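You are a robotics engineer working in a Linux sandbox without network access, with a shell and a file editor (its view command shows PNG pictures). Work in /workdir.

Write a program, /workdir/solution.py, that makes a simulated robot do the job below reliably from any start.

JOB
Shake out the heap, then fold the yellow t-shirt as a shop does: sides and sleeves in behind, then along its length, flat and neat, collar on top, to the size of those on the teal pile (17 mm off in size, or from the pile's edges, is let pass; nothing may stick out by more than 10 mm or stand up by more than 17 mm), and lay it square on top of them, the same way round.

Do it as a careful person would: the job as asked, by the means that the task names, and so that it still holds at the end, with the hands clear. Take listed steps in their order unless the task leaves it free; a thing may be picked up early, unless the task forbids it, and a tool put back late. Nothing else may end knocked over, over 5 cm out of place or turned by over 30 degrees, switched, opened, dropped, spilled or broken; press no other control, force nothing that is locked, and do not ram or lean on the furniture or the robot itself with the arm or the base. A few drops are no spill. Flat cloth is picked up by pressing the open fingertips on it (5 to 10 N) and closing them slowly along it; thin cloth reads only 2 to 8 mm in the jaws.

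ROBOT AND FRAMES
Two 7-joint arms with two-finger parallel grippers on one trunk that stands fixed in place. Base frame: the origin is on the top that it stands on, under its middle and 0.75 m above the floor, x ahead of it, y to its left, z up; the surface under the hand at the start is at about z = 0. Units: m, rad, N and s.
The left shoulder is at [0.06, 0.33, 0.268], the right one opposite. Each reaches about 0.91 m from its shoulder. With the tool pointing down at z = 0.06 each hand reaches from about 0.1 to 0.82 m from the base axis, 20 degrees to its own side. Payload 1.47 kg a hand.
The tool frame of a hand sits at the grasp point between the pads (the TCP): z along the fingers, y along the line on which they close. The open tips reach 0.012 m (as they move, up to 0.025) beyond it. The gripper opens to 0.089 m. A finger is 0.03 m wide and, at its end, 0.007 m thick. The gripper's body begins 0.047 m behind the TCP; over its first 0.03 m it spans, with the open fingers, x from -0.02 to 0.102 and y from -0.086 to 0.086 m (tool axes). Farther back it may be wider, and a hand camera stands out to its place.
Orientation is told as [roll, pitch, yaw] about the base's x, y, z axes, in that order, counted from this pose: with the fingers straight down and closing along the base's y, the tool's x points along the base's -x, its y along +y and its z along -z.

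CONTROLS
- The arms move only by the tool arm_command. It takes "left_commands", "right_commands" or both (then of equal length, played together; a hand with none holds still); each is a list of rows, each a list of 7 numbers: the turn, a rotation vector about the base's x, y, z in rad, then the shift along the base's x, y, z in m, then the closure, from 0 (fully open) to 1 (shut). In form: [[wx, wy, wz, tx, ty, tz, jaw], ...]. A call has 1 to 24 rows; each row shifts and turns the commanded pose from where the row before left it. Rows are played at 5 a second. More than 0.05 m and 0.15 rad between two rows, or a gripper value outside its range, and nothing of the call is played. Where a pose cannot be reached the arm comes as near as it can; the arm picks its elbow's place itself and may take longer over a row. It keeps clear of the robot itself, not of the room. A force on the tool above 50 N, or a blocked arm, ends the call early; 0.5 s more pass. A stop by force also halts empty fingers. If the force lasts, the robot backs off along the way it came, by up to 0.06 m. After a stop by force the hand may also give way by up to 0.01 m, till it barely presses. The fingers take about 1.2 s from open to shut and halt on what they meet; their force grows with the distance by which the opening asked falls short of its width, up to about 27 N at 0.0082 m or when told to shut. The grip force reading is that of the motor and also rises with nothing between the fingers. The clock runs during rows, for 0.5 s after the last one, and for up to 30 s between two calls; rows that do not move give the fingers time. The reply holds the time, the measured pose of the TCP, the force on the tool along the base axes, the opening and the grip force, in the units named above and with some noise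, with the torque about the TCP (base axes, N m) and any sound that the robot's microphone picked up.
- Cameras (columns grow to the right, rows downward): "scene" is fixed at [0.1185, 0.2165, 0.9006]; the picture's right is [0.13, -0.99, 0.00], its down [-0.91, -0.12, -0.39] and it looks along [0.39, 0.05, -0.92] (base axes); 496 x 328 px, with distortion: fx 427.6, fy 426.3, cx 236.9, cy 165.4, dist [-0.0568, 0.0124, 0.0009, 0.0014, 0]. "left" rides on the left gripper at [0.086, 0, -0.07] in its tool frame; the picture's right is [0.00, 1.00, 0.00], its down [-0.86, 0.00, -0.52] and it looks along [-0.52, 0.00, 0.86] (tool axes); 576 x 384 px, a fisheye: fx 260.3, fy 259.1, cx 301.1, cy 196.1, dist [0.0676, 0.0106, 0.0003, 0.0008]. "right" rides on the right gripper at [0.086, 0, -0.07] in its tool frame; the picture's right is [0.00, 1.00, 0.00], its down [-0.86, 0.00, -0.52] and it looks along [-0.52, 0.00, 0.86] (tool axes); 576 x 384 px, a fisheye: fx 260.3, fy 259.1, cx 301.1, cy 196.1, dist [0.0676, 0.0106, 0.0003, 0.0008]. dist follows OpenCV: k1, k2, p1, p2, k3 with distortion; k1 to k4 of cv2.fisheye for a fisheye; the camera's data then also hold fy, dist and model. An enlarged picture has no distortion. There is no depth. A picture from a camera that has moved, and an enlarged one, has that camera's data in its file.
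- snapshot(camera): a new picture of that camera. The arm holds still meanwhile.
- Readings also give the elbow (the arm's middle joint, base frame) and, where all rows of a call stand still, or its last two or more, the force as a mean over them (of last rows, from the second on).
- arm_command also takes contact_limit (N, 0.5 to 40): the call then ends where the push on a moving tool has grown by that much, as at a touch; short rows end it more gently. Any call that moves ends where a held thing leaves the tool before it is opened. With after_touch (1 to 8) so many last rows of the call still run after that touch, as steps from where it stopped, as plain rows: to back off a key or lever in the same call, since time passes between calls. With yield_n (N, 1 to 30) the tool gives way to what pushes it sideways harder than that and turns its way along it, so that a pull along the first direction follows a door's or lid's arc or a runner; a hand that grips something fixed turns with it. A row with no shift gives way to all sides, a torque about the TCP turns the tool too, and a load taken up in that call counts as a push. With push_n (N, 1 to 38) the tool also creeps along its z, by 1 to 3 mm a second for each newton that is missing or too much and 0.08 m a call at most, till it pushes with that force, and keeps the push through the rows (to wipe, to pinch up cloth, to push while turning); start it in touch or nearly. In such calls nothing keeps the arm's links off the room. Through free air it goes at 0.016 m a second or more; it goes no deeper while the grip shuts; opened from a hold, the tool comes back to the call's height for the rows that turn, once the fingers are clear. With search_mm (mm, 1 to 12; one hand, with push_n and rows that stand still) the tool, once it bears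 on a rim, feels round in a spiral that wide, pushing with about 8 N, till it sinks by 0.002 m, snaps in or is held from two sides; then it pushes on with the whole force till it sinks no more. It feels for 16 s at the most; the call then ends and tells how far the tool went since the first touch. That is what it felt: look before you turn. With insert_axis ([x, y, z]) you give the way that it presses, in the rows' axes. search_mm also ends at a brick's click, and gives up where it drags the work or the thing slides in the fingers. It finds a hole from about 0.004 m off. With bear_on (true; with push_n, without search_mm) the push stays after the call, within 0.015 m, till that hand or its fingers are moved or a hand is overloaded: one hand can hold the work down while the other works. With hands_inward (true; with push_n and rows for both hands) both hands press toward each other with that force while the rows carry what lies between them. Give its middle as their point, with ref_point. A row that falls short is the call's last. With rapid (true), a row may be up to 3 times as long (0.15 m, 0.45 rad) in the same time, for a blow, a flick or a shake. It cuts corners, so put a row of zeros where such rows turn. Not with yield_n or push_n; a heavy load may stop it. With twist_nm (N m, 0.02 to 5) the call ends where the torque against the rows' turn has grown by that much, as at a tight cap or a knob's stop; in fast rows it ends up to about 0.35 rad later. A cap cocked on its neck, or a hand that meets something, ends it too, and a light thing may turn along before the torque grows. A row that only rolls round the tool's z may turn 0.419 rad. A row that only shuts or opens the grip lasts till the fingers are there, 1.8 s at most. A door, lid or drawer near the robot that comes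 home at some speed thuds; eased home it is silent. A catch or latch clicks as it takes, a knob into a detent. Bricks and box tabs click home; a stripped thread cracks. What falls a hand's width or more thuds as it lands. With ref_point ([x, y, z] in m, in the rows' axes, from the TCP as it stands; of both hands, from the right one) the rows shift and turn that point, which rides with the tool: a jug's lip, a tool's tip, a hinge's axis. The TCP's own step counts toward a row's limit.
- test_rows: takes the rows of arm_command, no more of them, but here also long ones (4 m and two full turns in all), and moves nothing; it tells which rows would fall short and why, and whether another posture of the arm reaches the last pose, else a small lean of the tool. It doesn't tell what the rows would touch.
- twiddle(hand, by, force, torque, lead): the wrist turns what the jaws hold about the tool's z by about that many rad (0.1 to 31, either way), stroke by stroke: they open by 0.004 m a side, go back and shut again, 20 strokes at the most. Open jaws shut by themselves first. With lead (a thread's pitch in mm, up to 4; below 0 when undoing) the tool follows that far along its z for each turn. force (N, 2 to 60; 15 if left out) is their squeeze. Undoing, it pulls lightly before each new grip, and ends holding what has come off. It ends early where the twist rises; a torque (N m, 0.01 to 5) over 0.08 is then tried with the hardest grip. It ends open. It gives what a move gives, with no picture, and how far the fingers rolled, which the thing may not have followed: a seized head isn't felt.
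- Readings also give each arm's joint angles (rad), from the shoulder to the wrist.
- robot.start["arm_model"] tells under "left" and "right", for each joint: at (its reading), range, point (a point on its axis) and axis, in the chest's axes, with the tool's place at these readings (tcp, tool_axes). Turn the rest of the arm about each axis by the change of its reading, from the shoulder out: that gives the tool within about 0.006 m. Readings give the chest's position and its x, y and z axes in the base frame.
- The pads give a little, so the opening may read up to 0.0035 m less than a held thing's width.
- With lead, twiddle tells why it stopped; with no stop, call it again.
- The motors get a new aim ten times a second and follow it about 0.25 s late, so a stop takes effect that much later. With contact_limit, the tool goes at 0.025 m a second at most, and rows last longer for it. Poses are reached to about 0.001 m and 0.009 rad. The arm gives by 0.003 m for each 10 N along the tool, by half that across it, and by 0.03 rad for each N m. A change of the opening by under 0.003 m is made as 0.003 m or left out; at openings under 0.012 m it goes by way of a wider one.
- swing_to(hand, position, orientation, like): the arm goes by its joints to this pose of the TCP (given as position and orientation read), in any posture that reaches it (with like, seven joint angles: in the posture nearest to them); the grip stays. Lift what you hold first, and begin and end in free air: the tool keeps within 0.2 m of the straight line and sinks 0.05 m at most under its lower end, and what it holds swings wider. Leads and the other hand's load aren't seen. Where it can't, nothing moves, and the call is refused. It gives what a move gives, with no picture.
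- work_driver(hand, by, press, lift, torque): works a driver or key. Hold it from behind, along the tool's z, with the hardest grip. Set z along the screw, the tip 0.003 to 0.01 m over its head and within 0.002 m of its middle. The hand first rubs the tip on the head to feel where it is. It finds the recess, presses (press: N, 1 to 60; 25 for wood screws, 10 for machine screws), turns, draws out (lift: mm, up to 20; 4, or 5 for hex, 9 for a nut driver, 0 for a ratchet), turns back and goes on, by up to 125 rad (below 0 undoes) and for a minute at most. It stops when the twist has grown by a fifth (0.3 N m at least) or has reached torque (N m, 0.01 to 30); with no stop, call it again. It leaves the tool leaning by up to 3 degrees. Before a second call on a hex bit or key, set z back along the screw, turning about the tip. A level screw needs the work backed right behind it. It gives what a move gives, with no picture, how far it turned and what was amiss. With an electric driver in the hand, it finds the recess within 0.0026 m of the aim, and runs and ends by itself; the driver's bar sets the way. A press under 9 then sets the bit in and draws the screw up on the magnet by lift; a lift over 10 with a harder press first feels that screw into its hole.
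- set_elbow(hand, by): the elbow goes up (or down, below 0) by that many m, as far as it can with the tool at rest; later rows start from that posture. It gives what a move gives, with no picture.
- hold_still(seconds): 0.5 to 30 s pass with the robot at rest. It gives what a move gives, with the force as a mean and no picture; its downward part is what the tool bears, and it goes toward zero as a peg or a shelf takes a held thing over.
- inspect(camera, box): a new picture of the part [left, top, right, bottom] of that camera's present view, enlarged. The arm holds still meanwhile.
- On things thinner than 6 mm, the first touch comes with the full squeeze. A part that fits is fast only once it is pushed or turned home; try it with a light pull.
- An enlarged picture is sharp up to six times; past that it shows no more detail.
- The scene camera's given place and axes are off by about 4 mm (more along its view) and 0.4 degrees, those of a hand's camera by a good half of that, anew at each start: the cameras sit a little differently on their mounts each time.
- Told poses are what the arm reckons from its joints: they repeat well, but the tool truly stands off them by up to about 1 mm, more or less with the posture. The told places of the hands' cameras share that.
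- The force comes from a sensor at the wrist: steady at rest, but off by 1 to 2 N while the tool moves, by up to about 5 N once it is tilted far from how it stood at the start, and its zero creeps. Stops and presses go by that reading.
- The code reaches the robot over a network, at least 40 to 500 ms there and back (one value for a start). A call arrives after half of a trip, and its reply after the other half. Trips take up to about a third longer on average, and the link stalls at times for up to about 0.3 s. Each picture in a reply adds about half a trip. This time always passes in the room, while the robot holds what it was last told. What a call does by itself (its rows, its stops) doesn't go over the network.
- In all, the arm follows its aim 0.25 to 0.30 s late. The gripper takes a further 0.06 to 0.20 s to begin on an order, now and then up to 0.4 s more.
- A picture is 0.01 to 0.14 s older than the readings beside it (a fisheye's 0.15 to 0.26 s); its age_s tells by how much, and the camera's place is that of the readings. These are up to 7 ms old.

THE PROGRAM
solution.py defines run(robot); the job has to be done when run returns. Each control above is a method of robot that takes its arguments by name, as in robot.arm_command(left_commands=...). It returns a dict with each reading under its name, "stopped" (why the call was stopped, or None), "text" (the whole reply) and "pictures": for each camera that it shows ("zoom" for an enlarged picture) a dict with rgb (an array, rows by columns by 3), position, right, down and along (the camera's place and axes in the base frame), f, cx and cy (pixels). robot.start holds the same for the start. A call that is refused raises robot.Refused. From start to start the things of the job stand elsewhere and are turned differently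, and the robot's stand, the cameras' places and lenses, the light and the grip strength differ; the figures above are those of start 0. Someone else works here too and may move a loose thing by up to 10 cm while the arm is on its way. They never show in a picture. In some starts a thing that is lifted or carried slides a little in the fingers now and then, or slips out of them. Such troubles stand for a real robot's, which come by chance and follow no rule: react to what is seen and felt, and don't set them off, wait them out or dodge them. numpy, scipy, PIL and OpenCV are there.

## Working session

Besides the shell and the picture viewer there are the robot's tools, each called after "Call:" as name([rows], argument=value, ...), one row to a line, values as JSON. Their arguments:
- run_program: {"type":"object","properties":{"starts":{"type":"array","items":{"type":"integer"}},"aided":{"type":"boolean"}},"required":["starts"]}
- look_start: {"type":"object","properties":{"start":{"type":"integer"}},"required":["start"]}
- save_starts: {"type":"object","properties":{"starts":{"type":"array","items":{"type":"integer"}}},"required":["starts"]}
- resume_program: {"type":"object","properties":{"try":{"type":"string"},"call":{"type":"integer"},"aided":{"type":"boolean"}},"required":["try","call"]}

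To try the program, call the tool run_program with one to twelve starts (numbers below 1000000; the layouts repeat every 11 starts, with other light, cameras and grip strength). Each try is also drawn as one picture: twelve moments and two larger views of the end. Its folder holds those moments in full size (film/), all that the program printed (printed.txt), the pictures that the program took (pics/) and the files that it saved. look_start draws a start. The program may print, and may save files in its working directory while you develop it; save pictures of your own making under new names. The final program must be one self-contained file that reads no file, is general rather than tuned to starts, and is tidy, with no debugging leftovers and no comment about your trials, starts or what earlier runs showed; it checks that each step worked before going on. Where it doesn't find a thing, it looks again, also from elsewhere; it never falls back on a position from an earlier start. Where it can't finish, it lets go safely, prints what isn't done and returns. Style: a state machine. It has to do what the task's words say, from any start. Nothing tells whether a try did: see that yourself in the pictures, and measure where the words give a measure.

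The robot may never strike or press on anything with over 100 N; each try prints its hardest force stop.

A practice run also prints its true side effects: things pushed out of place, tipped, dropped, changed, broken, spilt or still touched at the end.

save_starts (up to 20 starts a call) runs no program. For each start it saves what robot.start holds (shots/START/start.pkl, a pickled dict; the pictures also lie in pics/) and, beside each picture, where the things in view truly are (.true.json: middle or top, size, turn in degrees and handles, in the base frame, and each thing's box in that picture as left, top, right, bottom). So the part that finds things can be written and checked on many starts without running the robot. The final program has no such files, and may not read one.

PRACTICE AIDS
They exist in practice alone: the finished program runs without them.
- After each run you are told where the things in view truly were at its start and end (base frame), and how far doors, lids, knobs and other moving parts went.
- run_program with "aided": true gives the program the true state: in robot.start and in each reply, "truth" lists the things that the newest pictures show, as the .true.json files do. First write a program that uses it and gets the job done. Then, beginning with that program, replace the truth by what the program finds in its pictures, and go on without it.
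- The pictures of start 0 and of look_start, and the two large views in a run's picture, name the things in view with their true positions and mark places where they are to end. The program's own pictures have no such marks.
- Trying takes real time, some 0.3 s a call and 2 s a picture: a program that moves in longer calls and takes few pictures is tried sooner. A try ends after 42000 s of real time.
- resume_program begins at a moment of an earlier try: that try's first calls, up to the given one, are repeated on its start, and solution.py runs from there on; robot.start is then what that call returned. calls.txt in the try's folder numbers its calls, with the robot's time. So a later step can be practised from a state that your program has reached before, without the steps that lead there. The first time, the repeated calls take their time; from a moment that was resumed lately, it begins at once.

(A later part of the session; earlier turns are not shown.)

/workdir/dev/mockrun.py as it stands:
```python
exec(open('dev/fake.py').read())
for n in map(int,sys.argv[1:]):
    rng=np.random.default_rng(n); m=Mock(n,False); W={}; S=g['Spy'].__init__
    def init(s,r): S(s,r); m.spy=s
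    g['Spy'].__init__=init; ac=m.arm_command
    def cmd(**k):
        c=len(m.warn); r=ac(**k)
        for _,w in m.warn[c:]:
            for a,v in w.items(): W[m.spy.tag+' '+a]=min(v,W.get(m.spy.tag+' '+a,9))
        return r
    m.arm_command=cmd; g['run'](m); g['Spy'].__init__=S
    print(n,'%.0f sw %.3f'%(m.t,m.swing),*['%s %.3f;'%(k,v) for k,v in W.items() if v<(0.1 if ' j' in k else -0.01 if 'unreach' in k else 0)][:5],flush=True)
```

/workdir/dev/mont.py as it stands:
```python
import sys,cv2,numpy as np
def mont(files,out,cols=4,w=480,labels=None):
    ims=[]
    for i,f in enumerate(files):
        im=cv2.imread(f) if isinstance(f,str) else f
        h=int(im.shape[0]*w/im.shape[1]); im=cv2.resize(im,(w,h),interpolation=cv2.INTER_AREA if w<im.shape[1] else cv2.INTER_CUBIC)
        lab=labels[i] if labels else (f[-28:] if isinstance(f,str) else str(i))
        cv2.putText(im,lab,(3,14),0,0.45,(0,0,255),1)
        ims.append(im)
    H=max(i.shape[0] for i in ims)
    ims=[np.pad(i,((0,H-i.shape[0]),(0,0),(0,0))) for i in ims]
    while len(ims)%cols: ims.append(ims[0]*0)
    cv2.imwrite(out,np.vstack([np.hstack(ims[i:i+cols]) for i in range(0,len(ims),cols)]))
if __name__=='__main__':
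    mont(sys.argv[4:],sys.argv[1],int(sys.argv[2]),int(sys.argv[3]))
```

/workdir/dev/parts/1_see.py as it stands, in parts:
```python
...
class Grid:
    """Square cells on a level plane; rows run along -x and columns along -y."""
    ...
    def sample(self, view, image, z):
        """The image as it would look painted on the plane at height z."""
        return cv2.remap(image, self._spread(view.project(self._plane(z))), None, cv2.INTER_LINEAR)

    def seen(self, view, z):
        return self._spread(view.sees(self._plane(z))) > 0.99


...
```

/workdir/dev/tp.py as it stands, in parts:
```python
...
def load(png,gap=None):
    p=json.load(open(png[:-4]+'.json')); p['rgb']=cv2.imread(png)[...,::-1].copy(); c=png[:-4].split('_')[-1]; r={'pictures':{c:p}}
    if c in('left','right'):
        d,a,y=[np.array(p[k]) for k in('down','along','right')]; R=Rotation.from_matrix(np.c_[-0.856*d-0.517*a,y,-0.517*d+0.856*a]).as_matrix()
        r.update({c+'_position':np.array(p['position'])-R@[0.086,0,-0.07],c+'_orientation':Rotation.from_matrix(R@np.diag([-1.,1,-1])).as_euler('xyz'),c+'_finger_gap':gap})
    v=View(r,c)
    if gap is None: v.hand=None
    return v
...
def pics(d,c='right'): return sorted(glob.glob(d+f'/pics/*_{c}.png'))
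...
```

```bash
cd /workdir; cat dev/parts/3_job.py dev/parts/4_run.py; cat dev/m9.py dev/mk.sh
```

```text
# ---------------------------------------------------------------- the steps

PRESS_Z = 0.0005   # fingertips at this height press on flat cloth with 5 to 10 N
SPLAY = 0.16       # hands that pinch close together lean apart by this much
# The lines at which the hands let go of the shirt, clear of the pile and within both arms' reach.
SHAKEN = Axes(np.array([0.62, -0.27]), heading(0.0))
SPREAD = Axes(np.array([0.245, -0.29]), heading(0.2))
STRIP = Axes(np.array([0.375, -0.11]), heading(-0.52))
T = dict(open=0.016, hem_less=0.008, short=0.002, gap4=0.064, ahead=0.008, splay4=0.45, xt=-0.017, push=0.02,
         half6=0.058, in6=0.004, gap6=0.036)


def ridge(gap):
    """How deep in the jaws the top of a ridge lies that was pinched up from this opening."""
    return gap / 2 - 0.004


def crosswise(axes, half, z, gap, splay=0.0):
    """Grips on both sides of the axes' origin whose jaws close along the axes."""
    yaw = wrap(angle(axes.up)) - 1.5 * np.pi
    grips = {hand: pose(axes.point(0, sign * half), z, yaw, -sign * splay * left_of(axes.up), gap)
             for hand, sign in SIDES}
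    return both_cleared(grips, left_of(axes.up), 100)


def lengthwise(left, right, gap):
    """Grips on a line whose jaws close across it."""
    line = unit(left - right)
    grips = {'left': pose(left, PRESS_Z, angle(line) - 2 * np.pi, gap=gap),
             'right': pose(right, PRESS_Z, angle(line) - np.pi, gap=gap)}
    return both_cleared(grips, line, 100)


def tip_grips(left, right):
    """Grips just inside two opposite tips of a heap, each given as x, y and the height under it."""
    across = unit((left - right)[XY])
    jaws = heading(angle(across) + 0.25)
    lean = 0.4 * left_of(jaws) * np.sign(left_of(jaws) @ (right - SHOULDER['right'])[XY])
    left = pose(left[XY] - 0.012 * across, left[Z] + PRESS_Z, angle(across) - np.pi, gap=0.042)
    right = pose(right[XY] + 0.012 * across, right[Z] + PRESS_Z, angle(jaws) - 1.5 * np.pi, lean, 0.05)
    return {'left': cleared('left', left, across, None, 100),
            'right': cleared('right', right, left_of(jaws), None, 100)}


def shake(hold, *stop):
    axes, along, z, lean = stop
    hold.carry(*((axes, along + sway, z, lean) for sway in (0.03, -0.03, 0.03, -0.03)), stride=0.07)


def shake_out(hold, goal):
    """Stretch the heap between the hands, shake it and lay it down moving away from the robot."""
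    start = hold.start
    halfway = Axes((start.origin + [0.38, 0.0]) / 2, heading(angle(start.up) / 2))
    aloft = (Axes(np.array([0.37, np.clip(start.origin[1], -0.2, 0.03)]), goal.up), 0, 0.39, 0.3)
    hold.half = max(min(hold.half - 0.02, 0.2), 0.09)
    hold.carry((start, 0, 0.1, 0.1), (halfway, 0, 0.26, 0.2), aloft)
    hold.tauten(0.29 - hold.half, 0.008)
    hold.carry(aloft, (goal, -0.29, 0.41, 0.2))
    shake(hold, goal, -0.29, 0.41, 0.2)
    hold.carry((goal, -0.32, 0.34, 0.1), (goal, -0.27, 0.29, 0.15), (goal, -0.12, 0.12, 0.2),
               (goal, -0.01, 0.025, 0.25), (goal, 0, 0.012, 0.3))


def lay_flat(hold, goal):
    """Hang the shirt by its hem and lay it down, collar first, moving towards the robot."""
    hold.carry((goal, 0.22, 0.25, 0.6), (goal, 0.33, 0.42, 1.15), (goal, 0.39, 0.445, 1.35),
               *[(goal, 0.4, 0.445, 1.35)] * 3)
    hold.carry((goal, 0.385, 0.41, 1.3), (goal, 0.33, 0.35, 1.1), (goal, 0.2, 0.215, 0.7),
               (goal, 0.06, 0.07, 0.4), (goal, 0.015, 0.022, 0.3), (goal, 0, 0.009, 0.3))


def fold_sides(hold, goal, top_width, hem_width):
    """Hang the shirt by one fold line; lay the far side down, then the front back over it."""
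    def askew(along, by):
        return Axes(goal.point(along), heading(angle(goal.up) - by / hold.half)), 0

    reach = (top_width + hem_width) / 2 + 0.005
    slant, turn = (top_width - hem_width) / 2, reach - 0.025
    hold.half += 0.005
    hold.carry((goal, 0.02, 0.2, 0.2), (goal, 0, 0.37, 0.4))
    hold.half += 0.012
    hold.carry(*[(goal, 0, 0.38, 0.4)] * 3)
    hold.carry(*((*askew(2 * reach - z, 2 * slant), z, 0.3) for z in (0.355, 0.27)),
               (*askew(2 * reach - turn, slant), turn, 0.3, slant),
               (goal, reach - 0.033, reach - 0.043, 0.35, slant),
               (goal, 0.44 * reach, 0.55 * reach, 0.5, slant / 2), (goal, 0.02, 0.045, 0.6),
               (goal, 0, 0.012 + 0.82 * hold.depth, 0.6))


def fold_onto(hold, goal, hanging, top):
    """Hang the strip by its middle and lay it, ends first, on a pile whose far edge is the goal."""
    start, touch, xt = hold.start, top + hanging, T['xt']
    hold.half += 0.005
    hold.carry((start, 0.02, 0.12, 0), (start, 0.03, touch + 0.025, 0), (goal, xt + 0.05, touch + 0.025, 0))
    hold.carry((goal, xt + 0.025, touch + 0.02, 0), (goal, xt - 0.03, touch - 0.04, 0), stride=0.016)
    hold.splay, hold.floor = SPLAY, top + 0.015
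    hold.carry(*((goal, -share * hanging, top + 0.008 + rise * hanging, -0.2 * share)
                 for share, rise in ((0.7, 0.47), (0.9, 0.25), (1.02, 0.06))))


def standing(at, z, inward=(0, 0)):
    """The pose with the fingers' lowest corner at this height and their inner side at its place."""
    axes, half = frame(at), np.array([0.015, at[GAP] / 2 + 0.007])
    reach = np.abs(inward @ axes[XY, :2]) @ half - 0.012 * (inward @ axes[XY, 2])
    return alter(at, z=z + np.abs(axes[Z, :2]) @ half, shift=np.r_[-reach * np.array(inward), 0])


def nudge(arms, sign, axes, outside, inside, top):
    """Push the left (+1) or right (-1) edge in, from one distance from the axes to the other.

    The fingers lean over the edge, so that its fold cannot give way upwards."""
    outward = sign * left_of(axes.up)

    def fingers(along, across, z=top + 0.005):
        at = pose(axes.point(along, sign * across), top, angle(axes.up) - np.pi + sign * np.pi / 2,
                  0.2 * outward, 0.04)
        return {'left': standing(cleared('left', at, outward, None, 100), z, -outward)}

    legs = []
    for along in (-0.018, 0, 0.018):
        tight = fingers(along, inside)
        legs += [fingers(along, outside), {**tight, 'rows': 4}, tight, {**fingers(along, outside), 'rows': 2}]
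    arms.travel(fingers(-0.018, outside, top + 0.085))
    arms.move(*legs, fingers(0.018, outside, top + 0.085))


def pat(arms, spots, up, top):
    """Press lightly on each of these spots of a folded shirt."""
    downs = [standing(cleared('right', pose(spot, top, angle(up) - np.pi, gap=0.026)), top + 0.011)
             for spot in spots]
    arms.travel({'right': alter(downs[0], z=0.14)})
    legs = []
    for at in downs:
        over, near = ({'right': alter(at, shift=(0, 0, rise))} for rise in (0.045, 0.012))
        legs += [over, near, {'right': at, 'rows': 2}, {'right': at}, over]
    arms.move(*legs)


def unfold(hold, goal):
    """Hang a folded shirt by its neck, shake it open and lay it down moving away from the robot."""
    start = hold.start
    halfway = Axes(np.array([0.35, -0.12]), unit(start.up + goal.up))
    hold.carry((start, -0.05, 0.18, 0.1), (halfway, 0, 0.4, 0.4), (goal, 0.11, 0.47, 0.8))
    shake(hold, goal, 0.11, 0.47, 0.8)
    shake(hold, goal, 0.11, 0.47, 0.8)
    hold.carry((goal, 0.03, 0.43, 0.5), (goal, 0.06, 0.38, 0.4), (goal, 0.27, 0.15, 0.3),
               (goal, 0.39, 0.03, 0.3), (goal, 0.4, 0.015, 0.3))


# ---------------------------------------------------------------- the state machine

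State = Enum('State', 'FIND_PILE SHAKE_OUT LAY_FLAT FOLD_SIDES FOLD_LENGTH INSPECT NUDGE PAT UNFOLD DONE')
# The elbows' swivels, left and right, from which the arms keep apart through each state.
SWIVELS = {State.SHAKE_OUT: (-0.9, -0.3), State.LAY_FLAT: (-0.2, -0.75), State.FOLD_SIDES: (0.1, -0.3),
           State.FOLD_LENGTH: (0.3, 0.0), State.NUDGE: (0.3, 0.0), State.PAT: (0.3, -0.3), State.UNFOLD: (-0.4, 0.0)}
LOOKOUTS = (('left', (0.3, 0.2)), ('right', (0.35, -0.3)), ('left', (0.4, 0.0)), ('right', (0.3, -0.55)),
            ('left', (0.4, 0.35)))
OFF_LIMIT, STICK_OUT_LIMIT, STAND_UP_LIMIT = 0.017, 0.010, 0.017
LAST_RESTART = 750   # s; after this the shirt is no longer unfolded to begin anew
LAST_STEP = 1250     # s; after this no step is begun
MOST_MISHAPS, MOST_TOUCHES = 12, 6
FLAT = 0.033         # a shirt that is nowhere thicker than this needs no patting
OVER_EDGES = ((0.11, 0), (0, -0.095), (-0.11, 0), (0, 0.095))   # places from which each edge shows true


def in_line(span):
    return [(k * span, 0) for k in (-1, 0, 1)]


@dataclass
class Sight:
    """The shirt as last seen, and the middle of its print if that shows."""
    views: list
    shirt: Patch
    chest: np.ndarray


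class Job:
    """Each state is a method that looks, acts and returns the next state."""

    def __init__(self, robot):
        self.arms = Arms(robot)
        self.first_views = [View(robot.start, hand) for hand in HANDS]
        self.lies = None      # axes about in the shirt's middle, towards its collar
        self.sight = None     # valid until the shirt is touched
        self.doubted = None   # where the shirt lay when it last seemed to have been moved
        self.pile, self.pile_top = None, 0.0
        self.result = None    # the folded shirt as last inspected
        self.touches = []     # the states that have tidied it since it was laid down
        self.state, self.faults = State.FIND_PILE, []

    def run(self):
        steps = {State.FIND_PILE: self.find_pile, State.SHAKE_OUT: self.shake_out,
                 State.LAY_FLAT: self.lay_flat, State.FOLD_SIDES: self.fold_sides,
                 State.FOLD_LENGTH: self.fold_length, State.INSPECT: self.inspect,
                 State.NUDGE: self.nudge, State.PAT: self.pat, State.UNFOLD: self.unfold}
        mishaps = 0
        while self.state is not State.DONE:
            if mishaps > MOST_MISHAPS or self.arms.time > LAST_STEP:
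                self.faults = [f'the shirt is not folded and on the pile; it got as far as {self.state.name}']
                break
            try:
                self.state = steps[self.state]()
            except Mishap as mishap:
                print(f'{self.state.name}: {mishap}')
                mishaps += 1
                self.let_go()
        self.let_go()
        print('Not done: ' + '; '.join(self.faults) if self.faults else 'The shirt lies folded on the pile.')

    def let_go(self):
        """Lay down what the hands hold, and take them out of the way."""
        self.sight = None
        for move in (self.arms.set_down, self.arms.release, self.arms.park):
            with suppress(Mishap):
                move()

    def may_restart(self):
        return self.arms.time < LAST_RESTART

    # ------------------------------------------------------------ looking

    def take_views(self, hand, spots, z, yaw):
        views = []
        for spot in spots:
            self.arms.travel({hand: cleared(hand, camera_pose(spot, z, yaw))})
            self.arms.rest()
            views.append(self.arms.view(hand))
        if len(views) > 1:
            level(views)
        return views

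    def views_wide(self, y):
        y = np.clip(y, -0.42, 0.25)
        hand = 'left' if y > -0.1 else 'right'
        return self.take_views(hand, [(0.37, y + k) for k in (0.15, 0, -0.15)], 0.43, -1.5 * np.pi)

    def views_close(self, axes, places, base=0.0):
        spots = [axes.point(*place) for place in places]
        return self.take_views('left', spots, base + 0.305, angle(axes.up) - 1.5 * np.pi)

    def search(self, colour):
        """About where the cloth of this colour lies, looking from one place after another."""
        def largest(views):
            patches = [find_patch([view], Grid(*TABLE, 0.004), 0.02, colour) for view in views]
            return max(filter(None, patches), key=lambda patch: patch.area, default=None)

        patch = largest(self.first_views)
        for hand, spot in LOOKOUTS:
            if patch and patch.area > 0.012:
                return patch.centre
            self.first_views = []
            self.arms.park()
            patch = largest(self.take_views(hand, [spot], 0.4, -1.5 * np.pi))
        raise Mishap('nothing of that colour is in sight')

    def behold(self, views, z):
        shirt = find_patch(views, Grid(*TABLE), z, yellowness)
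        return shirt and Sight(views, shirt, find_print(views, shirt, z))

    def look(self, z=0.004, places=None):
        """The whole shirt: from close above these places if given, else or failing that from higher up."""
        for attempt in range(4):
            self.arms.park(SWIVELS.get(self.state, AT_EASE))
            if self.sight is None:
                base = self.ground(self.lies.origin)
                if places and attempt < 2 and self.lies.origin[1] > -0.3:
                    views = self.views_close(self.lies, places, base)
                else:
                    views = self.views_wide(self.lies.origin[1])
                self.sight = self.behold(views, base + z)
            seen, self.sight = self.sight, None
            self.lies = Axes(seen.shirt.centre if seen else self.search(yellowness), self.lies.up)
            if seen and seen.shirt.whole:
                self.sight = seen
                return seen
        raise Mishap('the shirt cannot be seen in full')

    def measure_pile(self, near):
        for _ in range(4):
            self.arms.park()
            views = self.views_close(near, in_line(0.06), 0.04)
            grid = Grid.around(near.origin, 0.24, 0.0015)
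            patch = find_patch(views, grid, 0.03, tealness, 0.02)
            if patch is None:
                near = Axes(self.search(tealness), near.up)
                continue
            middle = Grid.around(patch.centre, 0.06, 0.0015)
            top = float(np.median(heights(views, middle, 0, 0.12)))
            pile = fit_pile(find_patch(views, grid, top - 0.01, tealness, 0.01))
            if patch.whole and norm(pile.axes.origin - near.origin) < 0.03 and pile.axes.up @ near.up > 0.7:
                # A folded shirt's rounded edges and soft top reach a little beyond what is measured.
                self.pile = replace(pile, length=pile.length + 0.006, width=pile.width + 0.006)
                self.pile_top = top + 0.005
                return
            near = pile.axes
        raise Mishap('the pile cannot be measured')

    def beyond_pile(self, points):
        """How far points lie outside the pile's edges; below zero inside them."""
        return (np.abs(self.pile.axes.local(points)) - self.pile.size / 2).max(-1)

    def ground(self, point):
        return self.pile_top if self.beyond_pile(point) < 0 else 0.0

    def clear_of_pile(self, line):
        """A line to let go at, shifted to the right if the pile is in the way."""
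        shift = np.clip(self.pile.axes.origin[1] - 0.03, -0.1, 0)
        return Axes(line.origin + [0, shift], line.up)

    # ------------------------------------------------------------ taking hold

    def has_moved(self, grips):
        """Whether the cloth round the hovering hands differs from the last sight of it."""
        shirt = self.sight.shirt
        if self.doubted is not None and norm(shirt.centre - self.doubted) < 0.005:
            return False
        outer, inner = cv2.dilate(shirt.mask, disc(7)) > 0, cv2.erode(shirt.mask, disc(7)) > 0
        for hand, at in grips.items():
            score, seen = fuse([self.arms.view(hand)], shirt.grid, at[Z] + 0.004, yellowness)
            wrong = shirt.grid.points(seen & np.where(score > 0, ~outer, inner))
            if np.sum(norm(wrong - at[XY]) < 0.045) * shirt.grid.cell ** 2 > 0.0004:
                self.doubted = shirt.centre
                return True
        return False

    def take(self, grips, **hold):
        self.first_views = []
        self.arms.travel({hand: alter(at, shift=(0, 0, 0.11)) for hand, at in grips.items()}, 0.08)
        if self.has_moved(grips):
            raise Mishap('the shirt has been moved')
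        self.sight = None
        self.arms.pinch(grips)
        return Hold(self.arms, grips, **hold)

    def tips(self, sight):
        """Two tips to stretch the shirt by: the sleeves' ends if they can be told, else the farthest."""
        outline = sight.shirt.outline
        outline = outline[np.abs(self.beyond_pile(outline)) > 0.025]
        if len(outline) < 20:
            raise Mishap('the shirt has no edge that can be pinched')
        hem = find_hem(sight.shirt, sight.chest)
        tips = sleeve_ends(outline, hem) if hem else diameter(outline)
        tips = tips if (tips[0] - tips[1]) @ heading(0.8) > 0 else tips[::-1]
        return [np.r_[tip, self.ground(tip)] for tip in tips]

    # ------------------------------------------------------------ the states

    def find_pile(self):
        self.arms.move({hand: alter(at, z=0.24, shift=(-0.02, 0, 0)) for hand, at in self.arms.at.items()})
        self.measure_pile(Axes(self.search(tealness), heading(0)))
        self.lies = Axes(self.search(yellowness), heading(0))
        return State.SHAKE_OUT

    def shake_out(self):
        sight = self.look(places=in_line(0.07) if self.first_views else None)
        goal = self.clear_of_pile(SHAKEN)
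        hold = self.take(tip_grips(*self.tips(sight)))
        self.lies = Axes(goal.point(-0.15), goal.up)
        shake_out(hold, goal)
        self.arms.release()
        return State.LAY_FLAT

    def lay_flat(self):
        sight = self.look()
        hem = find_hem(sight.shirt, sight.chest)
        goal = self.clear_of_pile(SPREAD)
        if hem is None or hem.axes.up @ goal.up < -0.2:
            return State.SHAKE_OUT
        line = Axes(hem.axes.point(0.013), hem.axes.up)
        hold = self.take(crosswise(line, hem.width / 2 - 0.018, PRESS_Z, 0.042))
        self.lies = Axes(goal.point(0.2), goal.up)
        lay_flat(hold, goal)
        self.arms.release()
        return State.FOLD_SIDES

    def fold_sides(self):
        sight = self.look()
        spread = fit_spread(sight.shirt, sight.chest)
        if spread is None:
            return State.SHAKE_OUT
        if spread.axes.up @ SPREAD.up < 0.85:
            return State.LAY_FLAT
        # The strip is made narrow, since its folds roll outwards each time that it hangs.
        width, gap = self.pile.width - T['open'], 0.04
        at_top, at_hem = width / 2, width / 2 - T['hem_less']
        shoulder = spread.axes.point(spread.ends([at_top])[0, 1] - 0.017, at_top)
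        hem = spread.axes.point(spread.ends([at_hem])[0, 0] + 0.014, at_hem)
        goal = self.clear_of_pile(STRIP)
        hold = self.take(lengthwise(shoulder, hem, gap), depth=ridge(gap))
        self.lies = Axes(goal.point(width / 2), left_of(goal.up))
        fold_sides(hold, goal, width + 0.008, width - 0.002)
        self.arms.release()
        return State.FOLD_LENGTH

    def fold_length(self):
        self.measure_pile(self.pile.axes)
        sight = self.look(0.008, in_line(0.135))
        if self.beyond_pile(self.lies.origin) < 0.02:
            return State.INSPECT
        strip = fit_box(sight.shirt, self.lies.up)
        if not is_strip(strip, sight.chest, self.pile) and self.may_restart():
            return State.UNFOLD if strip.fill > 0.75 else State.SHAKE_OUT
        panel, gap = self.pile.length - T['short'] - 0.004, T['gap4']
        line, width = strip.across(strip.length / 2 - panel)
        hold = self.take(crosswise(line, width / 2 - 0.016, PRESS_Z + 0.003, gap, SPLAY), splay=T['splay4'])
        self.lies, self.touches = self.pile.axes, []
        goal = Axes(self.lies.point(self.pile.length / 2 + T['ahead']), self.lies.up)
        fold_onto(hold, goal, panel - ridge(gap), self.pile_top)
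        self.arms.release(0.04, np.r_[-0.03 * goal.up, 0.02])
        return State.INSPECT

    def inspect(self):
        self.lies = self.pile.axes
        self.result = result = Result(self.look(0.002, OVER_EDGES), self.pile, self.pile_top)
        self.faults = result.faults()
        if result.on_pile() and len(self.touches) < MOST_TOUCHES:
            wide, high = bool(result.bulges()), result.peak > FLAT
            if wide and not (high and self.touches[-1:] == [State.NUDGE]):
                return State.NUDGE
            if high:
                return State.PAT
        if not self.faults or not self.may_restart():
            return State.DONE
        print('INSPECT: ' + '; '.join(self.faults))
        return State.UNFOLD

    def nudge(self):
        axes, edge = self.pile.axes, self.pile.width / 2
        depth = T['push'] + 0.003 * self.touches.count(State.NUDGE)
        self.touch()
        for sign, along, beyond in self.result.bulges():
            self.arms.park(SWIVELS[self.state])
            nudge(self.arms, sign, Axes(axes.point(along), axes.up), edge + beyond + 0.015, edge - depth,
                  self.pile_top)
        return State.INSPECT

    def pat(self):
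        self.touch()
        self.arms.park(SWIVELS[self.state])
        pat(self.arms, self.result.bumps(), self.pile.axes.up, self.pile_top)
        return State.INSPECT

    def touch(self):
        self.sight = None
        self.touches.append(self.state)

    def unfold(self):
        sight = self.look(0.012, in_line(0.09))
        box = fit_box(sight.shirt, self.lies.up)
        line = box.shoulders(T['in6'], T['half6'])
        grips = crosswise(line, T['half6'], self.ground(box.axes.origin) + PRESS_Z, T['gap6'], 0.2)
        goal = self.clear_of_pile(SPREAD)
        hold = self.take(grips, depth=ridge(T['gap6']), splay=0.25)
        self.lies = Axes(goal.point(0.2), goal.up)
        unfold(hold, goal)
        self.arms.release()
        return State.LAY_FLAT


def is_strip(box, chest, pile):
    return (chest is not None and box.axes.local(chest)[0] > 0 and box.fill > 0.8
            and np.all(np.abs(box.size - pile.size * [2, 1]) < [0.06, 0.03]))


class Result:
    """The folded shirt on the pile, held against the job's measures."""

    def __init__(self, sight, pile, pile_top):
        self.sight, self.pile, self.pile_top = sight, pile, pile_top
        self.box = fit_box(sight.shirt, pile.axes.up)
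        self.outline = pile.axes.local(sight.shirt.outline)
        self.off_edges = np.abs(np.abs([self.outline.min(0), self.outline.max(0)]) - pile.size / 2).max()
        self.points, self.thickness = relief(sight.views, sight.shirt, pile_top)
        self.usual, self.peak = np.percentile(self.thickness, (50, 99))

    def on_pile(self):
        return self.off_edges < 2.5 * OFF_LIMIT

    def bulges(self):
        """Each side that is too wide: its sign, where along the pile, and by how much."""
        along, across = self.outline.T
        found = []
        for sign in (-1, 1):
            beyond = sign * across - self.pile.width / 2
            most = beyond.max()
            if most > 0.011 or (most > 0.004 and self.box.width > self.pile.width + 0.009):
                found.append((sign, np.clip(along[beyond > most - 0.004].mean(), -0.04, 0.055), most))
        return found

    def bumps(self):
        """The highest places, a pat's breadth apart and well inside the pile's edges."""
        left, spots, inner = self.thickness.copy(), [], self.pile.size / 2 - 0.03
        while left.max() > FLAT - 0.004 and len(spots) < 8:
            spot = self.points[left.argmax()]
            left[norm(self.points - spot) < 0.04] = 0
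            spots.append(self.pile.axes.point(*np.clip(self.pile.axes.local(spot), -inner, inner)))
        return spots

    def faults(self):
        sight, pile, box = self.sight, self.pile, self.box
        teal = find_patch(sight.views, sight.shirt.grid, self.pile_top - 0.015, tealness, 0.0005)
        shift = (np.abs(pile.axes.local(teal.outline)) - pile.size / 2).max() if teal else 0
        measures = (('its size is off', np.abs(box.size - pile.size).max(), OFF_LIMIT),
                    ("it is off the pile's edges", self.off_edges, OFF_LIMIT),
                    ('the pile has been moved', shift, OFF_LIMIT),
                    ('a part sticks out', box.stick_out(), STICK_OUT_LIMIT),
                    ('a part stands up', self.peak - self.usual, STAND_UP_LIMIT))
        log('MEASURES', [round(1000 * float(m[1])) for m in measures], 'peak', mm(self.peak))
        faults = [f'{what} by {1000 * value:.0f} mm' for what, value, limit in measures if value > limit]
        chest = find_print(sight.views[2:3], sight.shirt, self.pile_top + self.usual, 0.4)
        if chest is None or box.axes.local(chest)[0] > 0:
            faults.append('its front does not lie on top the right way round')
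        return faults


def run(robot):
    Job(robot).run()


class J(Dev):
    def may_restart(s): return False
    def before(s,tag):
        if s.arms.time>560: raise Stop('time')
def run(robot):
    i=(which(robot)-100)%12
    T.update(xt=(-0.002,-0.017,-0.032)[i%3],**(dict(),dict(splay4=0.6,open=0.01),dict(hem_less=0.014,open=0.012),dict(splay4=0.6,hem_less=0.004))[i//3])
    log('variant',i,T); go(J(Spy(robot)))
#!/bin/sh
# mk.sh tail... : parts + hooks + ids + tails -> solution.py
cd /workdir; cat dev/parts/*.py dev/hooks.py dev/ids.py dev/spy.py "$@" > solution.py; python3 -m py_compile solution.py; date
```

```bash
cd /workdir; ls dev; ls runs | tail -14; ls runs/024_start104 runs/024_start104/pics | head -90; cat dev/hooks.py dev/spy.py dev/fin.py; nproc
```

```text
all.sh
armconst.py
bak018
bak019
bak020
bak022
bak023
base.py
cam.py
ctl.pkl
dry.py
e1.py
e2.py
e3.py
ed.py
ends.py
env.py
ev.py
fake.py
fin.py
fitctl.py
fitctl2.py
gates.py
hem.py
hooks.py
ids.py
keep_m3.py
kin.py
lay.py
lib1.py
m1.py
m2.py
m3.py
m4.py
m5.py
m6.py
m7.py
m8.py
m9.py
mk.sh
mock.py
mockrun.py
mont.py
mot.py
mv.py
nth.sh
old_3_job.py
old_4_run.py
orth.py
parts
pics.sh
qs.sh
smoke.py
spy.py
sv.py
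swv.py
t1.py
t2.py
t3.py
t4.py
t5.py
tops.py
tp.py
ws.py
023_start110
023_start111
024_start100
024_start101
024_start102
024_start103
024_start104
024_start105
024_start106
024_start107
024_start108
024_start109
024_start110
024_start111
runs/024_start104:
calls.txt
film
film.png
log.txt
pics
printed.txt
solution.py

runs/024_start104/pics:
000_left.json
000_left.png
000_right.json
000_right.png
000_scene.json
000_scene.png
010_left.json
010_left.png
018_left.json
018_left.png
021_left.json
021_left.png
025_left.json
025_left.png
030_left.json
030_left.png
040_left.json
040_left.png
044_left.json
044_left.png
047_left.json
047_left.png
050_left.json
050_left.png
051_right.json
051_right.png
071_right.json
071_right.png
075_right.json
075_right.png
078_right.json
078_right.png
081_left.json
081_left.png
082_right.json
082_right.png
095_right.json
095_right.png
098_right.json
098_right.png
102_right.json
102_right.png
104_left.json
104_left.png
105_right.json
105_right.png
123_left.json
123_left.png
127_left.json
127_left.png
130_left.json
130_left.png
135_left.json
135_left.png
138_left.json
138_left.png
141_left.json
141_left.png
144_left.json
144_left.png
145_right.json
145_right.png
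158_left.json
158_left.png
161_left.json
161_left.png
164_left.json
164_left.png
168_left.json
168_left.png
185_left.json
185_left.png
188_left.json
188_left.png
192_left.json
192_left.png
195_left.json
195_left.png
209_left.json
209_left.png
# ---- dev hooks
import time,re
T0=time.time(); LOG=open('log.txt','a',buffering=1)
def log(*x): print(*x,file=LOG)
class Spy:
    def __init__(s,r): s.r=r; s.start=r.start; s.Refused=r.Refused; s.n=0; s.truth=None; s.tag=''; s.L=r.start
    def __getattr__(s,k):
        def f(**kw):
            L=getattr(s.r,k)(**kw); s.n+=1
            for t in L.get('truth',[]) or []:
                if t['name'].startswith('yellow'): s.truth=t
            if k in('snapshot','inspect'): log('PIC #%d'%s.n,s.tag,kw['camera'],s.L.get(kw['camera']+'_finger_gap'))
            else:
                s.L=L; log('[%4.0fs t=%.1f #%d] %s'%(time.time()-T0,L['time'],s.n,s.tag),k,max([len(v) for v in kw.values() if isinstance(v,list)] or [0]),*['%s %s f%s g%.4f'%(h[0],np.round(L[h+'_position'],3).tolist(),L[h+'_force'],L[h+'_finger_gap']) for h in HANDS],'q',np.round(L['left_joint angles'],2).tolist(),np.round(L['right_joint angles'],2).tolist())
                x=[l for l in L['text'].split('\n') if not re.match(r'(time|left_|right_|chest|truth)',l)]
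                if any(w in ' '.join(x) for w in('short','stopp','reach','thud')): log('   TEXT',' '.join(x)[:420])
            return L
        return f
def tr(spy,tag):
    t=spy.truth
    if t: log('  TRUTH',tag,t['own_corners'],'neck',t['neck'],'top',t['top_z'],'open',t['lies_open'])

def mm(v): return np.round(np.asarray(v,float)*1e3).astype(int).tolist() if np.isfinite(v).all() else np.round(np.asarray(v,float)*1e3).tolist()
def boxlog(tag,b):
    s=np.linspace(-0.47,0.47,11)*b.length; e=crossings(b.outline,s)
    log('BOX',tag,mm(b.axes.origin),'%.3f'%angle(b.axes.up),'len',mm(b.length),'wid',mm(b.width),'fill %.2f'%b.fill,'R',mm(e[:,0]),'L',mm(e[:,1]))
_lv=level
def level(V):
    z=V[0].position[2]; _lv(V); log('LEVEL %.4f'%(V[0].position[2]-z),len(V))
TAGS=dict(find_pile='pile0',shake_out='shake',lay_flat='flat',fold_sides='sides',fold_length='length',nudge='nudge',pat='pat',inspect='end',unfold='unfold')
class Stop(Exception): pass
class Dev(Job):
    def before(s,tag): pass
    def after(s,tag,nxt): return nxt
    def measure_pile(s,near):
        spy=s.arms.robot; t=spy.tag; spy.tag='pile'; Job.measure_pile(s,near); boxlog('pile %.4f'%s.pile_top,s.pile); spy.tag=t
    def look(s,*a,**k):
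        spy=s.arms.robot; g=Job.look(s,*a,**k); tr(spy,spy.tag); log('SEEN',mm(g.shirt.centre),'area %.3f'%g.shirt.area,g.chest)
        if spy.tag in('length','place','end','unfold'):
            b=fit_box(g.shirt,s.lies.up); boxlog(dict(length='strip',place='packet').get(spy.tag,spy.tag),b)
            if spy.tag=='end': log('OFF',mm(s.pile.axes.local(b.axes.origin)),'%.1f deg'%np.degrees(wrap(angle(b.axes.up)-angle(s.pile.axes.up))))
        return g
def _wrap(name,tag):
    def f(s):
        s.arms.robot.tag=tag; log('STATE',tag,'%.0f'%s.arms.time); s.before(tag)
        try: nxt=getattr(Job,name)(s)
        except Mishap as m: log('MISHAP',m); raise
        return s.after(tag,nxt)
    setattr(Dev,name,f)
for _n,_t in TAGS.items(): _wrap(_n,_t)
def go(j):
    try: j.run()
    except Stop as m: print('stop',m)
    except Exception as m:
        import traceback; log(traceback.format_exc()[-600:]); print('CRASH',j.arms.robot.tag,repr(m)[:80])
"""fin.py RUN [starts]: last inspection, seen from above the collar end and the fold end, with the outline"""
from tp import *
run=sys.argv[1]; only=sys.argv[2:]; ims=[]; lab=[]; K=int(__import__('os').environ.get('K',-1))
for d in runs(run):
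    n=d.split('start')[1]; S=sets(d); ks=[k for k,s in enumerate(S) if s[0]=='end']
    if not ks or only and n not in only: continue
    k=ks[K]; t,c,V,L=S[k]; ax=[boxof(s[3]) for s in S[:k] if s[0].startswith('pile') and boxof(s[3])][-1]; g=RGrid(ax,0.15,0.125,0.001)
    P=find_patch(V,Grid(*TABLE),0.044,yellowness); im=paint(V[:1],g,0.052); dots(im,g,P.outline[::2],(0,0,255)); T_=truth(L)
    for s in(-1,1):
        cv2.line(im,px(g,ax.point(-.3,s*.0945)),px(g,ax.point(.3,s*.0945)),(255,255,255),1); cv2.line(im,px(g,ax.point(s*.1145,-.3)),px(g,ax.point(s*.1145,.3)),(255,255,255),1)
    if T_:
        for p in T_[0][:2]: dots(im,g,p,(255,0,0),3)
    ims.append(im); lab.append(n)
mont(ims,'view/a.png',min(6,len(ims)),250 if len(ims)>4 else 360,lab)
2
```

```bash
cd /workdir; cat dev/tp.py dev/ed.py dev/ends.py dev/all.sh; cat runs/024_start104/pics/010_left.json; python3 - <<'E'
import json;d=json.load(open('/workdir/shots/104/pics/000_left.true.json'));print(json.dumps(d)[:1800])
E
```

```text
"""offline helpers: load the program's parts, and pictures of runs as Views"""
import json,glob,sys,cv2,numpy as np
from scipy.spatial.transform import Rotation
G={'__name__':'sol'}; sys.modules['sol']=sys.modules[__name__]
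exec(''.join(open(f).read() for f in sorted(glob.glob('/workdir/dev/parts/*.py'))),G)
if 'tool_axes' not in G: G['tool_axes']=lambda r,h: Rotation.from_euler('xyz',r[h+'_orientation']).as_matrix()@np.diag([-1.,1,-1])
globals().update({k:v for k,v in G.items() if not k.startswith('__')})
def load(png,gap=None):
    p=json.load(open(png[:-4]+'.json')); p['rgb']=cv2.imread(png)[...,::-1].copy(); c=png[:-4].split('_')[-1]; r={'pictures':{c:p}}
    if c in('left','right'):
        d,a,y=[np.array(p[k]) for k in('down','along','right')]; R=Rotation.from_matrix(np.c_[-0.856*d-0.517*a,y,-0.517*d+0.856*a]).as_matrix()
        r.update({c+'_position':np.array(p['position'])-R@[0.086,0,-0.07],c+'_orientation':Rotation.from_matrix(R@np.diag([-1.,1,-1])).as_euler('xyz'),c+'_finger_gap':gap})
    v=View(r,c)
    if gap is None: v.hand=None
    return v
def paint(views,grid,z):
    s=np.zeros(grid.shape+(3,)); n=np.zeros(grid.shape+(1,))+1e-6
    for v in views:
        w=grid.seen(v,z)[...,None]; s+=grid.sample(v,v.rgb,z)*w; n+=w
    return np.ascontiguousarray((s/n).astype(np.uint8)[...,::-1])
def px(grid,p): return tuple(int(round(v)) for v in ((grid.corner-np.asarray(p)[:2])/grid.cell)[::-1])
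def dots(im,grid,P,col,r=0):
    for p in np.atleast_2d(P):
        if np.isfinite(p).all(): cv2.circle(im,px(grid,p),r,col,-1 if r<3 else 1)
def runs(n): return sorted(glob.glob(f'/workdir/runs/{n}_start*'),key=lambda s:int(s.split('start')[1]))
def pics(d,c='right'): return sorted(glob.glob(d+f'/pics/*_{c}.png'))
sys.path.insert(0,'/workdir/dev')
from mont import mont
import re
def sets(d):
    """[(tag, camera, [views], [following log lines])] for each levelled set of views in a run"""
    F=sorted(f for f in glob.glob(d+'/pics/*.png') if not f.split('/')[-1].startswith('000')); out=[]; cur=[]; k=0
    for l in open(d+'/log.txt'):
        if l.startswith('PIC'): w=l.split(); cur.append((w[2],w[3],F[k],None if w[4]=='None' else float(w[4]))); k+=1
        elif l.startswith('LEVEL'):
            w=l.split(); n=int(w[2]) if len(w)>2 else 3; V=[load(c[2],c[3]) for c in cur[-n:]]
            for v in V: v.position[2]+=float(w[1])
            out.append((cur[-1][0],cur[-1][1],V,[])); cur=[]
        elif out and not l.startswith('['): out[-1][3].append(l)
    return out
class RGrid(Grid):
    """a grid along given axes"""
    def __init__(s,ax,l,w,cell): s.ax=ax; Grid.__init__(s,-l,l,-w,w,cell)
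    def to_table(s,c): p=Grid.to_table(s,c); return s.ax.origin+p[...,:1]*s.ax.up+p[...,1:]*left_of(s.ax.up)
_px=px
def px(g,p): return _px(g,g.ax.local(np.asarray(p)[:2]) if hasattr(g,'ax') else p)
def boxof(lines,tag=''):
    for l in lines:
        m=re.match(r'BOX '+tag+r'.*?\[(-?\d+), (-?\d+)\] (\S+)',l)
        if m: return Axes(np.array([int(m[1]),int(m[2])])/1e3,heading(float(m[3])))
def truth(lines):
    for l in lines:
        m=re.search(r'TRUTH.*?(\[\[.*?\]\]) neck (\[.*?\]) top (\S+)',l)
        if m: return np.array(eval(m[1])+[eval(m[2])]),float(m[3])
def cmap(H,lo,hi): return cv2.applyColorMap(np.clip((H-lo)/(hi-lo)*255,0,255).astype(np.uint8),cv2.COLORMAP_TURBO)
def sub(p,*pairs):
    p='/workdir/dev/'+p; s=open(p).read()
    for a,b in pairs:
        assert a in s,a
        s=s.replace(a,b)
    open(p,'w').write(s)
def cut(p,a,b,new):
    p='/workdir/dev/'+p; s=open(p).read(); i=s.index(a); j=s.index(b,i) if b else len(s); open(p,'w').write(s[:i]+new+s[j:])
"""ends.py RUN: every inspection of each try"""
import sys,glob,re,numpy as np
for d in sorted(glob.glob(f'runs/{sys.argv[1]}_start*'),key=lambda s:int(s.split('start')[1])):
    o=d.split('start')[1]; last=''; top=0
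    for l in open(d+'/log.txt'):
        if l.startswith('STATE') and l.split()[1]!='end': last=l.split()[1][:3]
        if l.startswith('BOX pile'): pt=l.split()[2][3:]
        if 'TRUTH end' in l: top=float(l.split('top')[1].split()[0])*1e3-42
        if l.startswith('MISHAP'): o+=' !'+l[7:40].strip()
        m=re.match(r'BOX (\w+).* len (\d+) wid (\d+) fill (\S+) R (\[.*?\]) L (\[.*?\])',l)
        if m and m[1]=='strip': w=np.array(eval(m[6].replace('nan','0')))-eval(m[5].replace('nan','0')); o+=' s%s/%d,%d,%d p%s'%(m[2],w[1],w[5],w[7:9].mean(),pt)
        if m and m[1]=='end': o+=' |%s %sx%s t%d'%(last,m[2],m[3],top)
        if l.startswith('OFF'): o+=' '+l[4:-5].replace(' ','')
        if l.startswith('MEASURES'): v=eval(l[9:l.index(']')+1]); o+=' e%d o%d u%d'%(v[1],v[3],v[4])
    print(o)
#!/bin/sh
cd /workdir; L=${*:-100 101 102 103 104 105 106 107 108 109 110 111}
(for n in $L; do python3 dev/mockrun.py $n 2>&1 | tail -1 | cut -c1-200 > /tmp/m$n.txt & done; wait); for n in $L; do cat /tmp/m$n.txt; done; rm -f log.txt
{"position": [0.2988, 0.2016, 0.4003], "right": [-1.0, 0.0006, -0.0], "down": [0.0006, 0.9608, 0.2772], "along": [0.0002, 0.2772, -0.9608], "f": 260.3, "cx": 301.1, "cy": 196.1, "fy": 259.1, "dist": [0.0676, 0.0106, 0.0003, 0.0008], "model": "fisheye", "age_s": 0.213}{"time_s": 0.0, "things": [{"name": "yellow t-shirt", "centre": [0.502, 0.26, 0.032], "corners": [[0.374, 0.26, 0.008], [0.423, 0.185, 0.002], [0.62, 0.288, 0.003], [0.587, 0.334, 0.004]], "top_z": 0.111, "own_corners": [[0.527, 0.335, 0.001], [0.507, 0.265, 0.001], [0.392, 0.251, 0.001], [0.593, 0.282, 0.001]], "lies_open": 0.2, "neck": [0.449, 0.191, 0.005], "box": [109, 101, 219, 232]}, {"name": "folded teal t-shirt", "centre": [0.228, 0.081, 0.031], "size": [0.189, 0.229, 0.021], "yaw":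 -90.0, "tilt": 0, "foot_top_z": [0.021, 0.042], "box": [-21, -71, 132, 122]}, {"name": "folded teal t-shirt", "centre": [0.233, 0.08, 0.01], "size": [0.189, 0.229, 0.021], "yaw": -90.0, "tilt": 0, "foot_top_z": [-0.002, 0.022], "box": [25, -62, 135, 108]}]}
```

```bash
cd /workdir/dev; cat mont.py; cat > col.py <<'E'
from tp import *
import os
ims=[];lab=[]
for n in sorted(map(int,os.listdir('/workdir/shots'))):
    if n>=200 or n<12 and 0:
        ims.append(cv2.imread(f'/workdir/shots/{n}/pics/000_right.png')); lab.append(str(n))
mont(ims,'/workdir/view/a.png',8,190,lab)
E
python3 col.py
```

```text
import sys,cv2,numpy as np
def mont(files,out,cols=4,w=480,labels=None):
    ims=[]
    for i,f in enumerate(files):
        im=cv2.imread(f) if isinstance(f,str) else f
        h=int(im.shape[0]*w/im.shape[1]); im=cv2.resize(im,(w,h),interpolation=cv2.INTER_AREA if w<im.shape[1] else cv2.INTER_CUBIC)
        lab=labels[i] if labels else (f[-28:] if isinstance(f,str) else str(i))
        cv2.putText(im,lab,(3,14),0,0.45,(0,0,255),1)
        ims.append(im)
    H=max(i.shape[0] for i in ims)
    ims=[np.pad(i,((0,H-i.shape[0]),(0,0),(0,0))) for i in ims]
    while len(ims)%cols: ims.append(ims[0]*0)
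    cv2.imwrite(out,np.vstack([np.hstack(ims[i:i+cols]) for i in range(0,len(ims),cols)]))
if __name__=='__main__':
    mont(sys.argv[4:],sys.argv[1],int(sys.argv[2]),int(sys.argv[3]))
```

View /workdir/view/a.png

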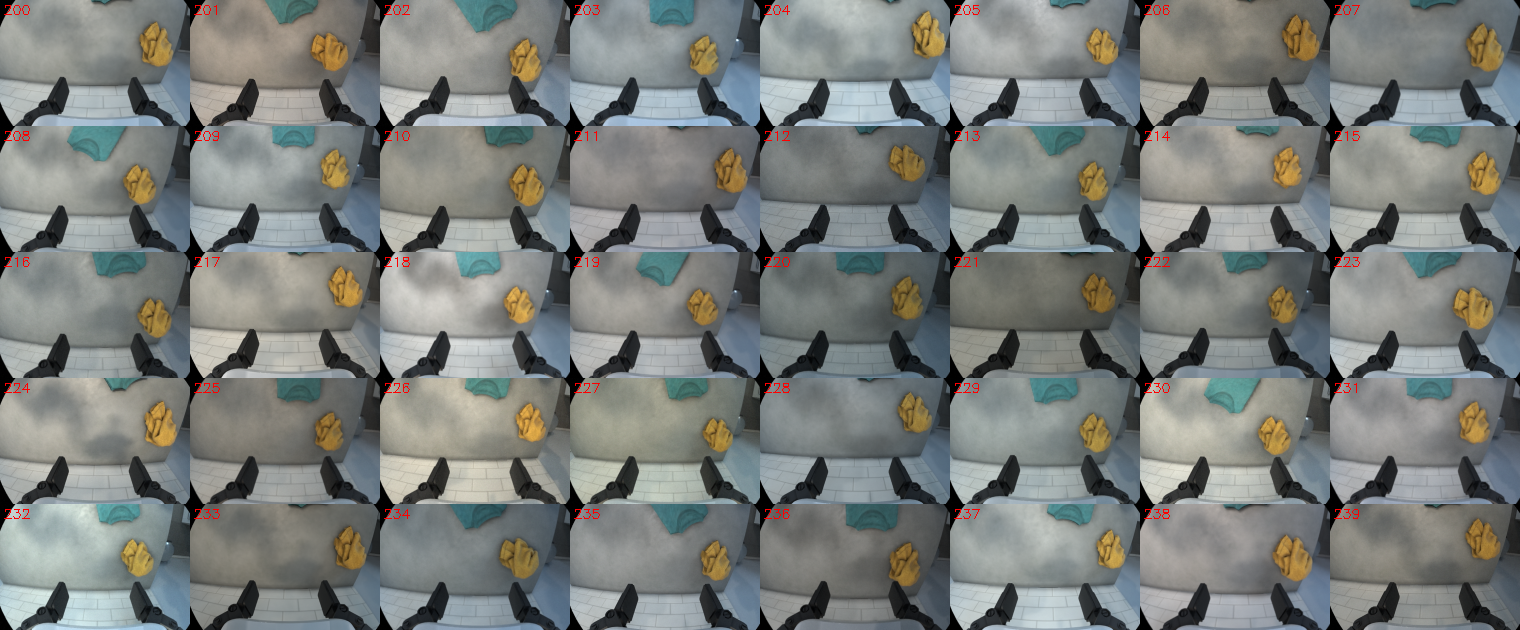

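```bash
cd /workdir/dev; cat > col.py <<'E'
from tp import *
import os
g=Grid(0.1,0.66,-0.6,0.4,0.01)
def tab(v):
    c=g.sample(v,v.rgb,0)[g.seen(v,0)].astype(float)+1
    q=c/c.mean(1,keepdims=True); ok=(np.ptp(q,axis=1)<0.36)&(c.mean(1)>35)
    return np.median(q[ok],0),np.median(c[ok]),ok.sum()
for n in (100,104,105,106):
    d=f'/workdir/runs/024_start{n}'
    for cam in('left','right'):
        R=[tab(load(f,0.0888)) for f in pics(d,cam)]
        Q=np.array([r[0] for r in R]); print(n,cam,'first',Q[0].round(3),'mean',Q.mean(0).round(3),'sd',Q.std(0).round(3),'max dev',np.abs(Q-Q.mean(0)).max(0).round(3),'bright',[int(np.percentile([r[1] for r in R],p)) for p in(0,50,100)],'min n',min(r[2] for r in R))
Q=[]
for n in sorted(map(int,os.listdir('/workdir/shots'))):
    Q.append([n]+[x for cam in('left','right') for x in tab(load(f'/workdir/shots/{n}/pics/000_{cam}.png',0.0888))[0]])
Q=np.array(Q); print(Q[:,1:].min(0).round(2),Q[:,1:].max(0).round(2)); print(Q[np.argsort(Q[:,1]-Q[:,3])[[0,1,2,-3,-2,-1]]].round(2))
E
python3 col.py
```

```text
100 left first [1.018 1.005 0.977] mean [1.008 1.004 0.988] sd [0.01  0.001 0.01 ] max dev [0.02  0.002 0.02 ] bright [93, 124, 144] min n 211
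100 right first [1.    1.003 0.998] mean [0.989 1.002 1.01 ] sd [0.019 0.001 0.019] max dev [0.056 0.002 0.055] bright [135, 155, 170] min n 570
104 left first [1.052 1.003 0.945] mean [1.061 1.002 0.937] sd [0.008 0.001 0.008] max dev [0.021 0.002 0.022] bright [120, 142, 167] min n 198
104 right first [1.003 1.015 0.982] mean [1.004 1.014 0.982] sd [0.012 0.001 0.013] max dev [0.037 0.003 0.038] bright [130, 152, 168] min n 626
105 left first [1.024 1.007 0.969] mean [1.033 1.007 0.959] sd [0.005 0.001 0.006] max dev [0.013 0.001 0.011] bright [106, 130, 153] min n 325
105 right first [1.034 1.    0.965] mean [1.039 1.    0.961] sd [0.009 0.001 0.009] max dev [0.023 0.002 0.024] bright [113, 139, 142] min n 493
106 left first [1.002 1.007 0.991] mean [1.002 1.007 0.991] sd [0.008 0.001 0.008] max dev [0.024 0.003 0.024] bright [91, 135, 159] min n 54
106 right first [1.013 1.01  0.976] mean [1.008 1.01  0.983] sd [0.018 0.001 0.02 ] max dev [0.056 0.002 0.063] bright [124, 139, 154] min n 584
[0.89 0.99 0.92 0.95 0.99 0.92] [1.06 1.04 1.08 1.07 1.04 1.03]
[[ 19.     0.89   1.03   1.08   1.03   1.02   0.95]
 [111.     0.93   1.03   1.05   1.01   1.01   0.97]
 [ 18.     0.94   1.     1.05   0.98   1.     1.02]
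 [227.     1.05   1.02   0.93   1.03   1.04   0.94]
 [230.     1.05   1.02   0.93   1.02   1.02   0.95]
 [226.     1.05   1.03   0.92   1.04   1.02   0.93]]
```

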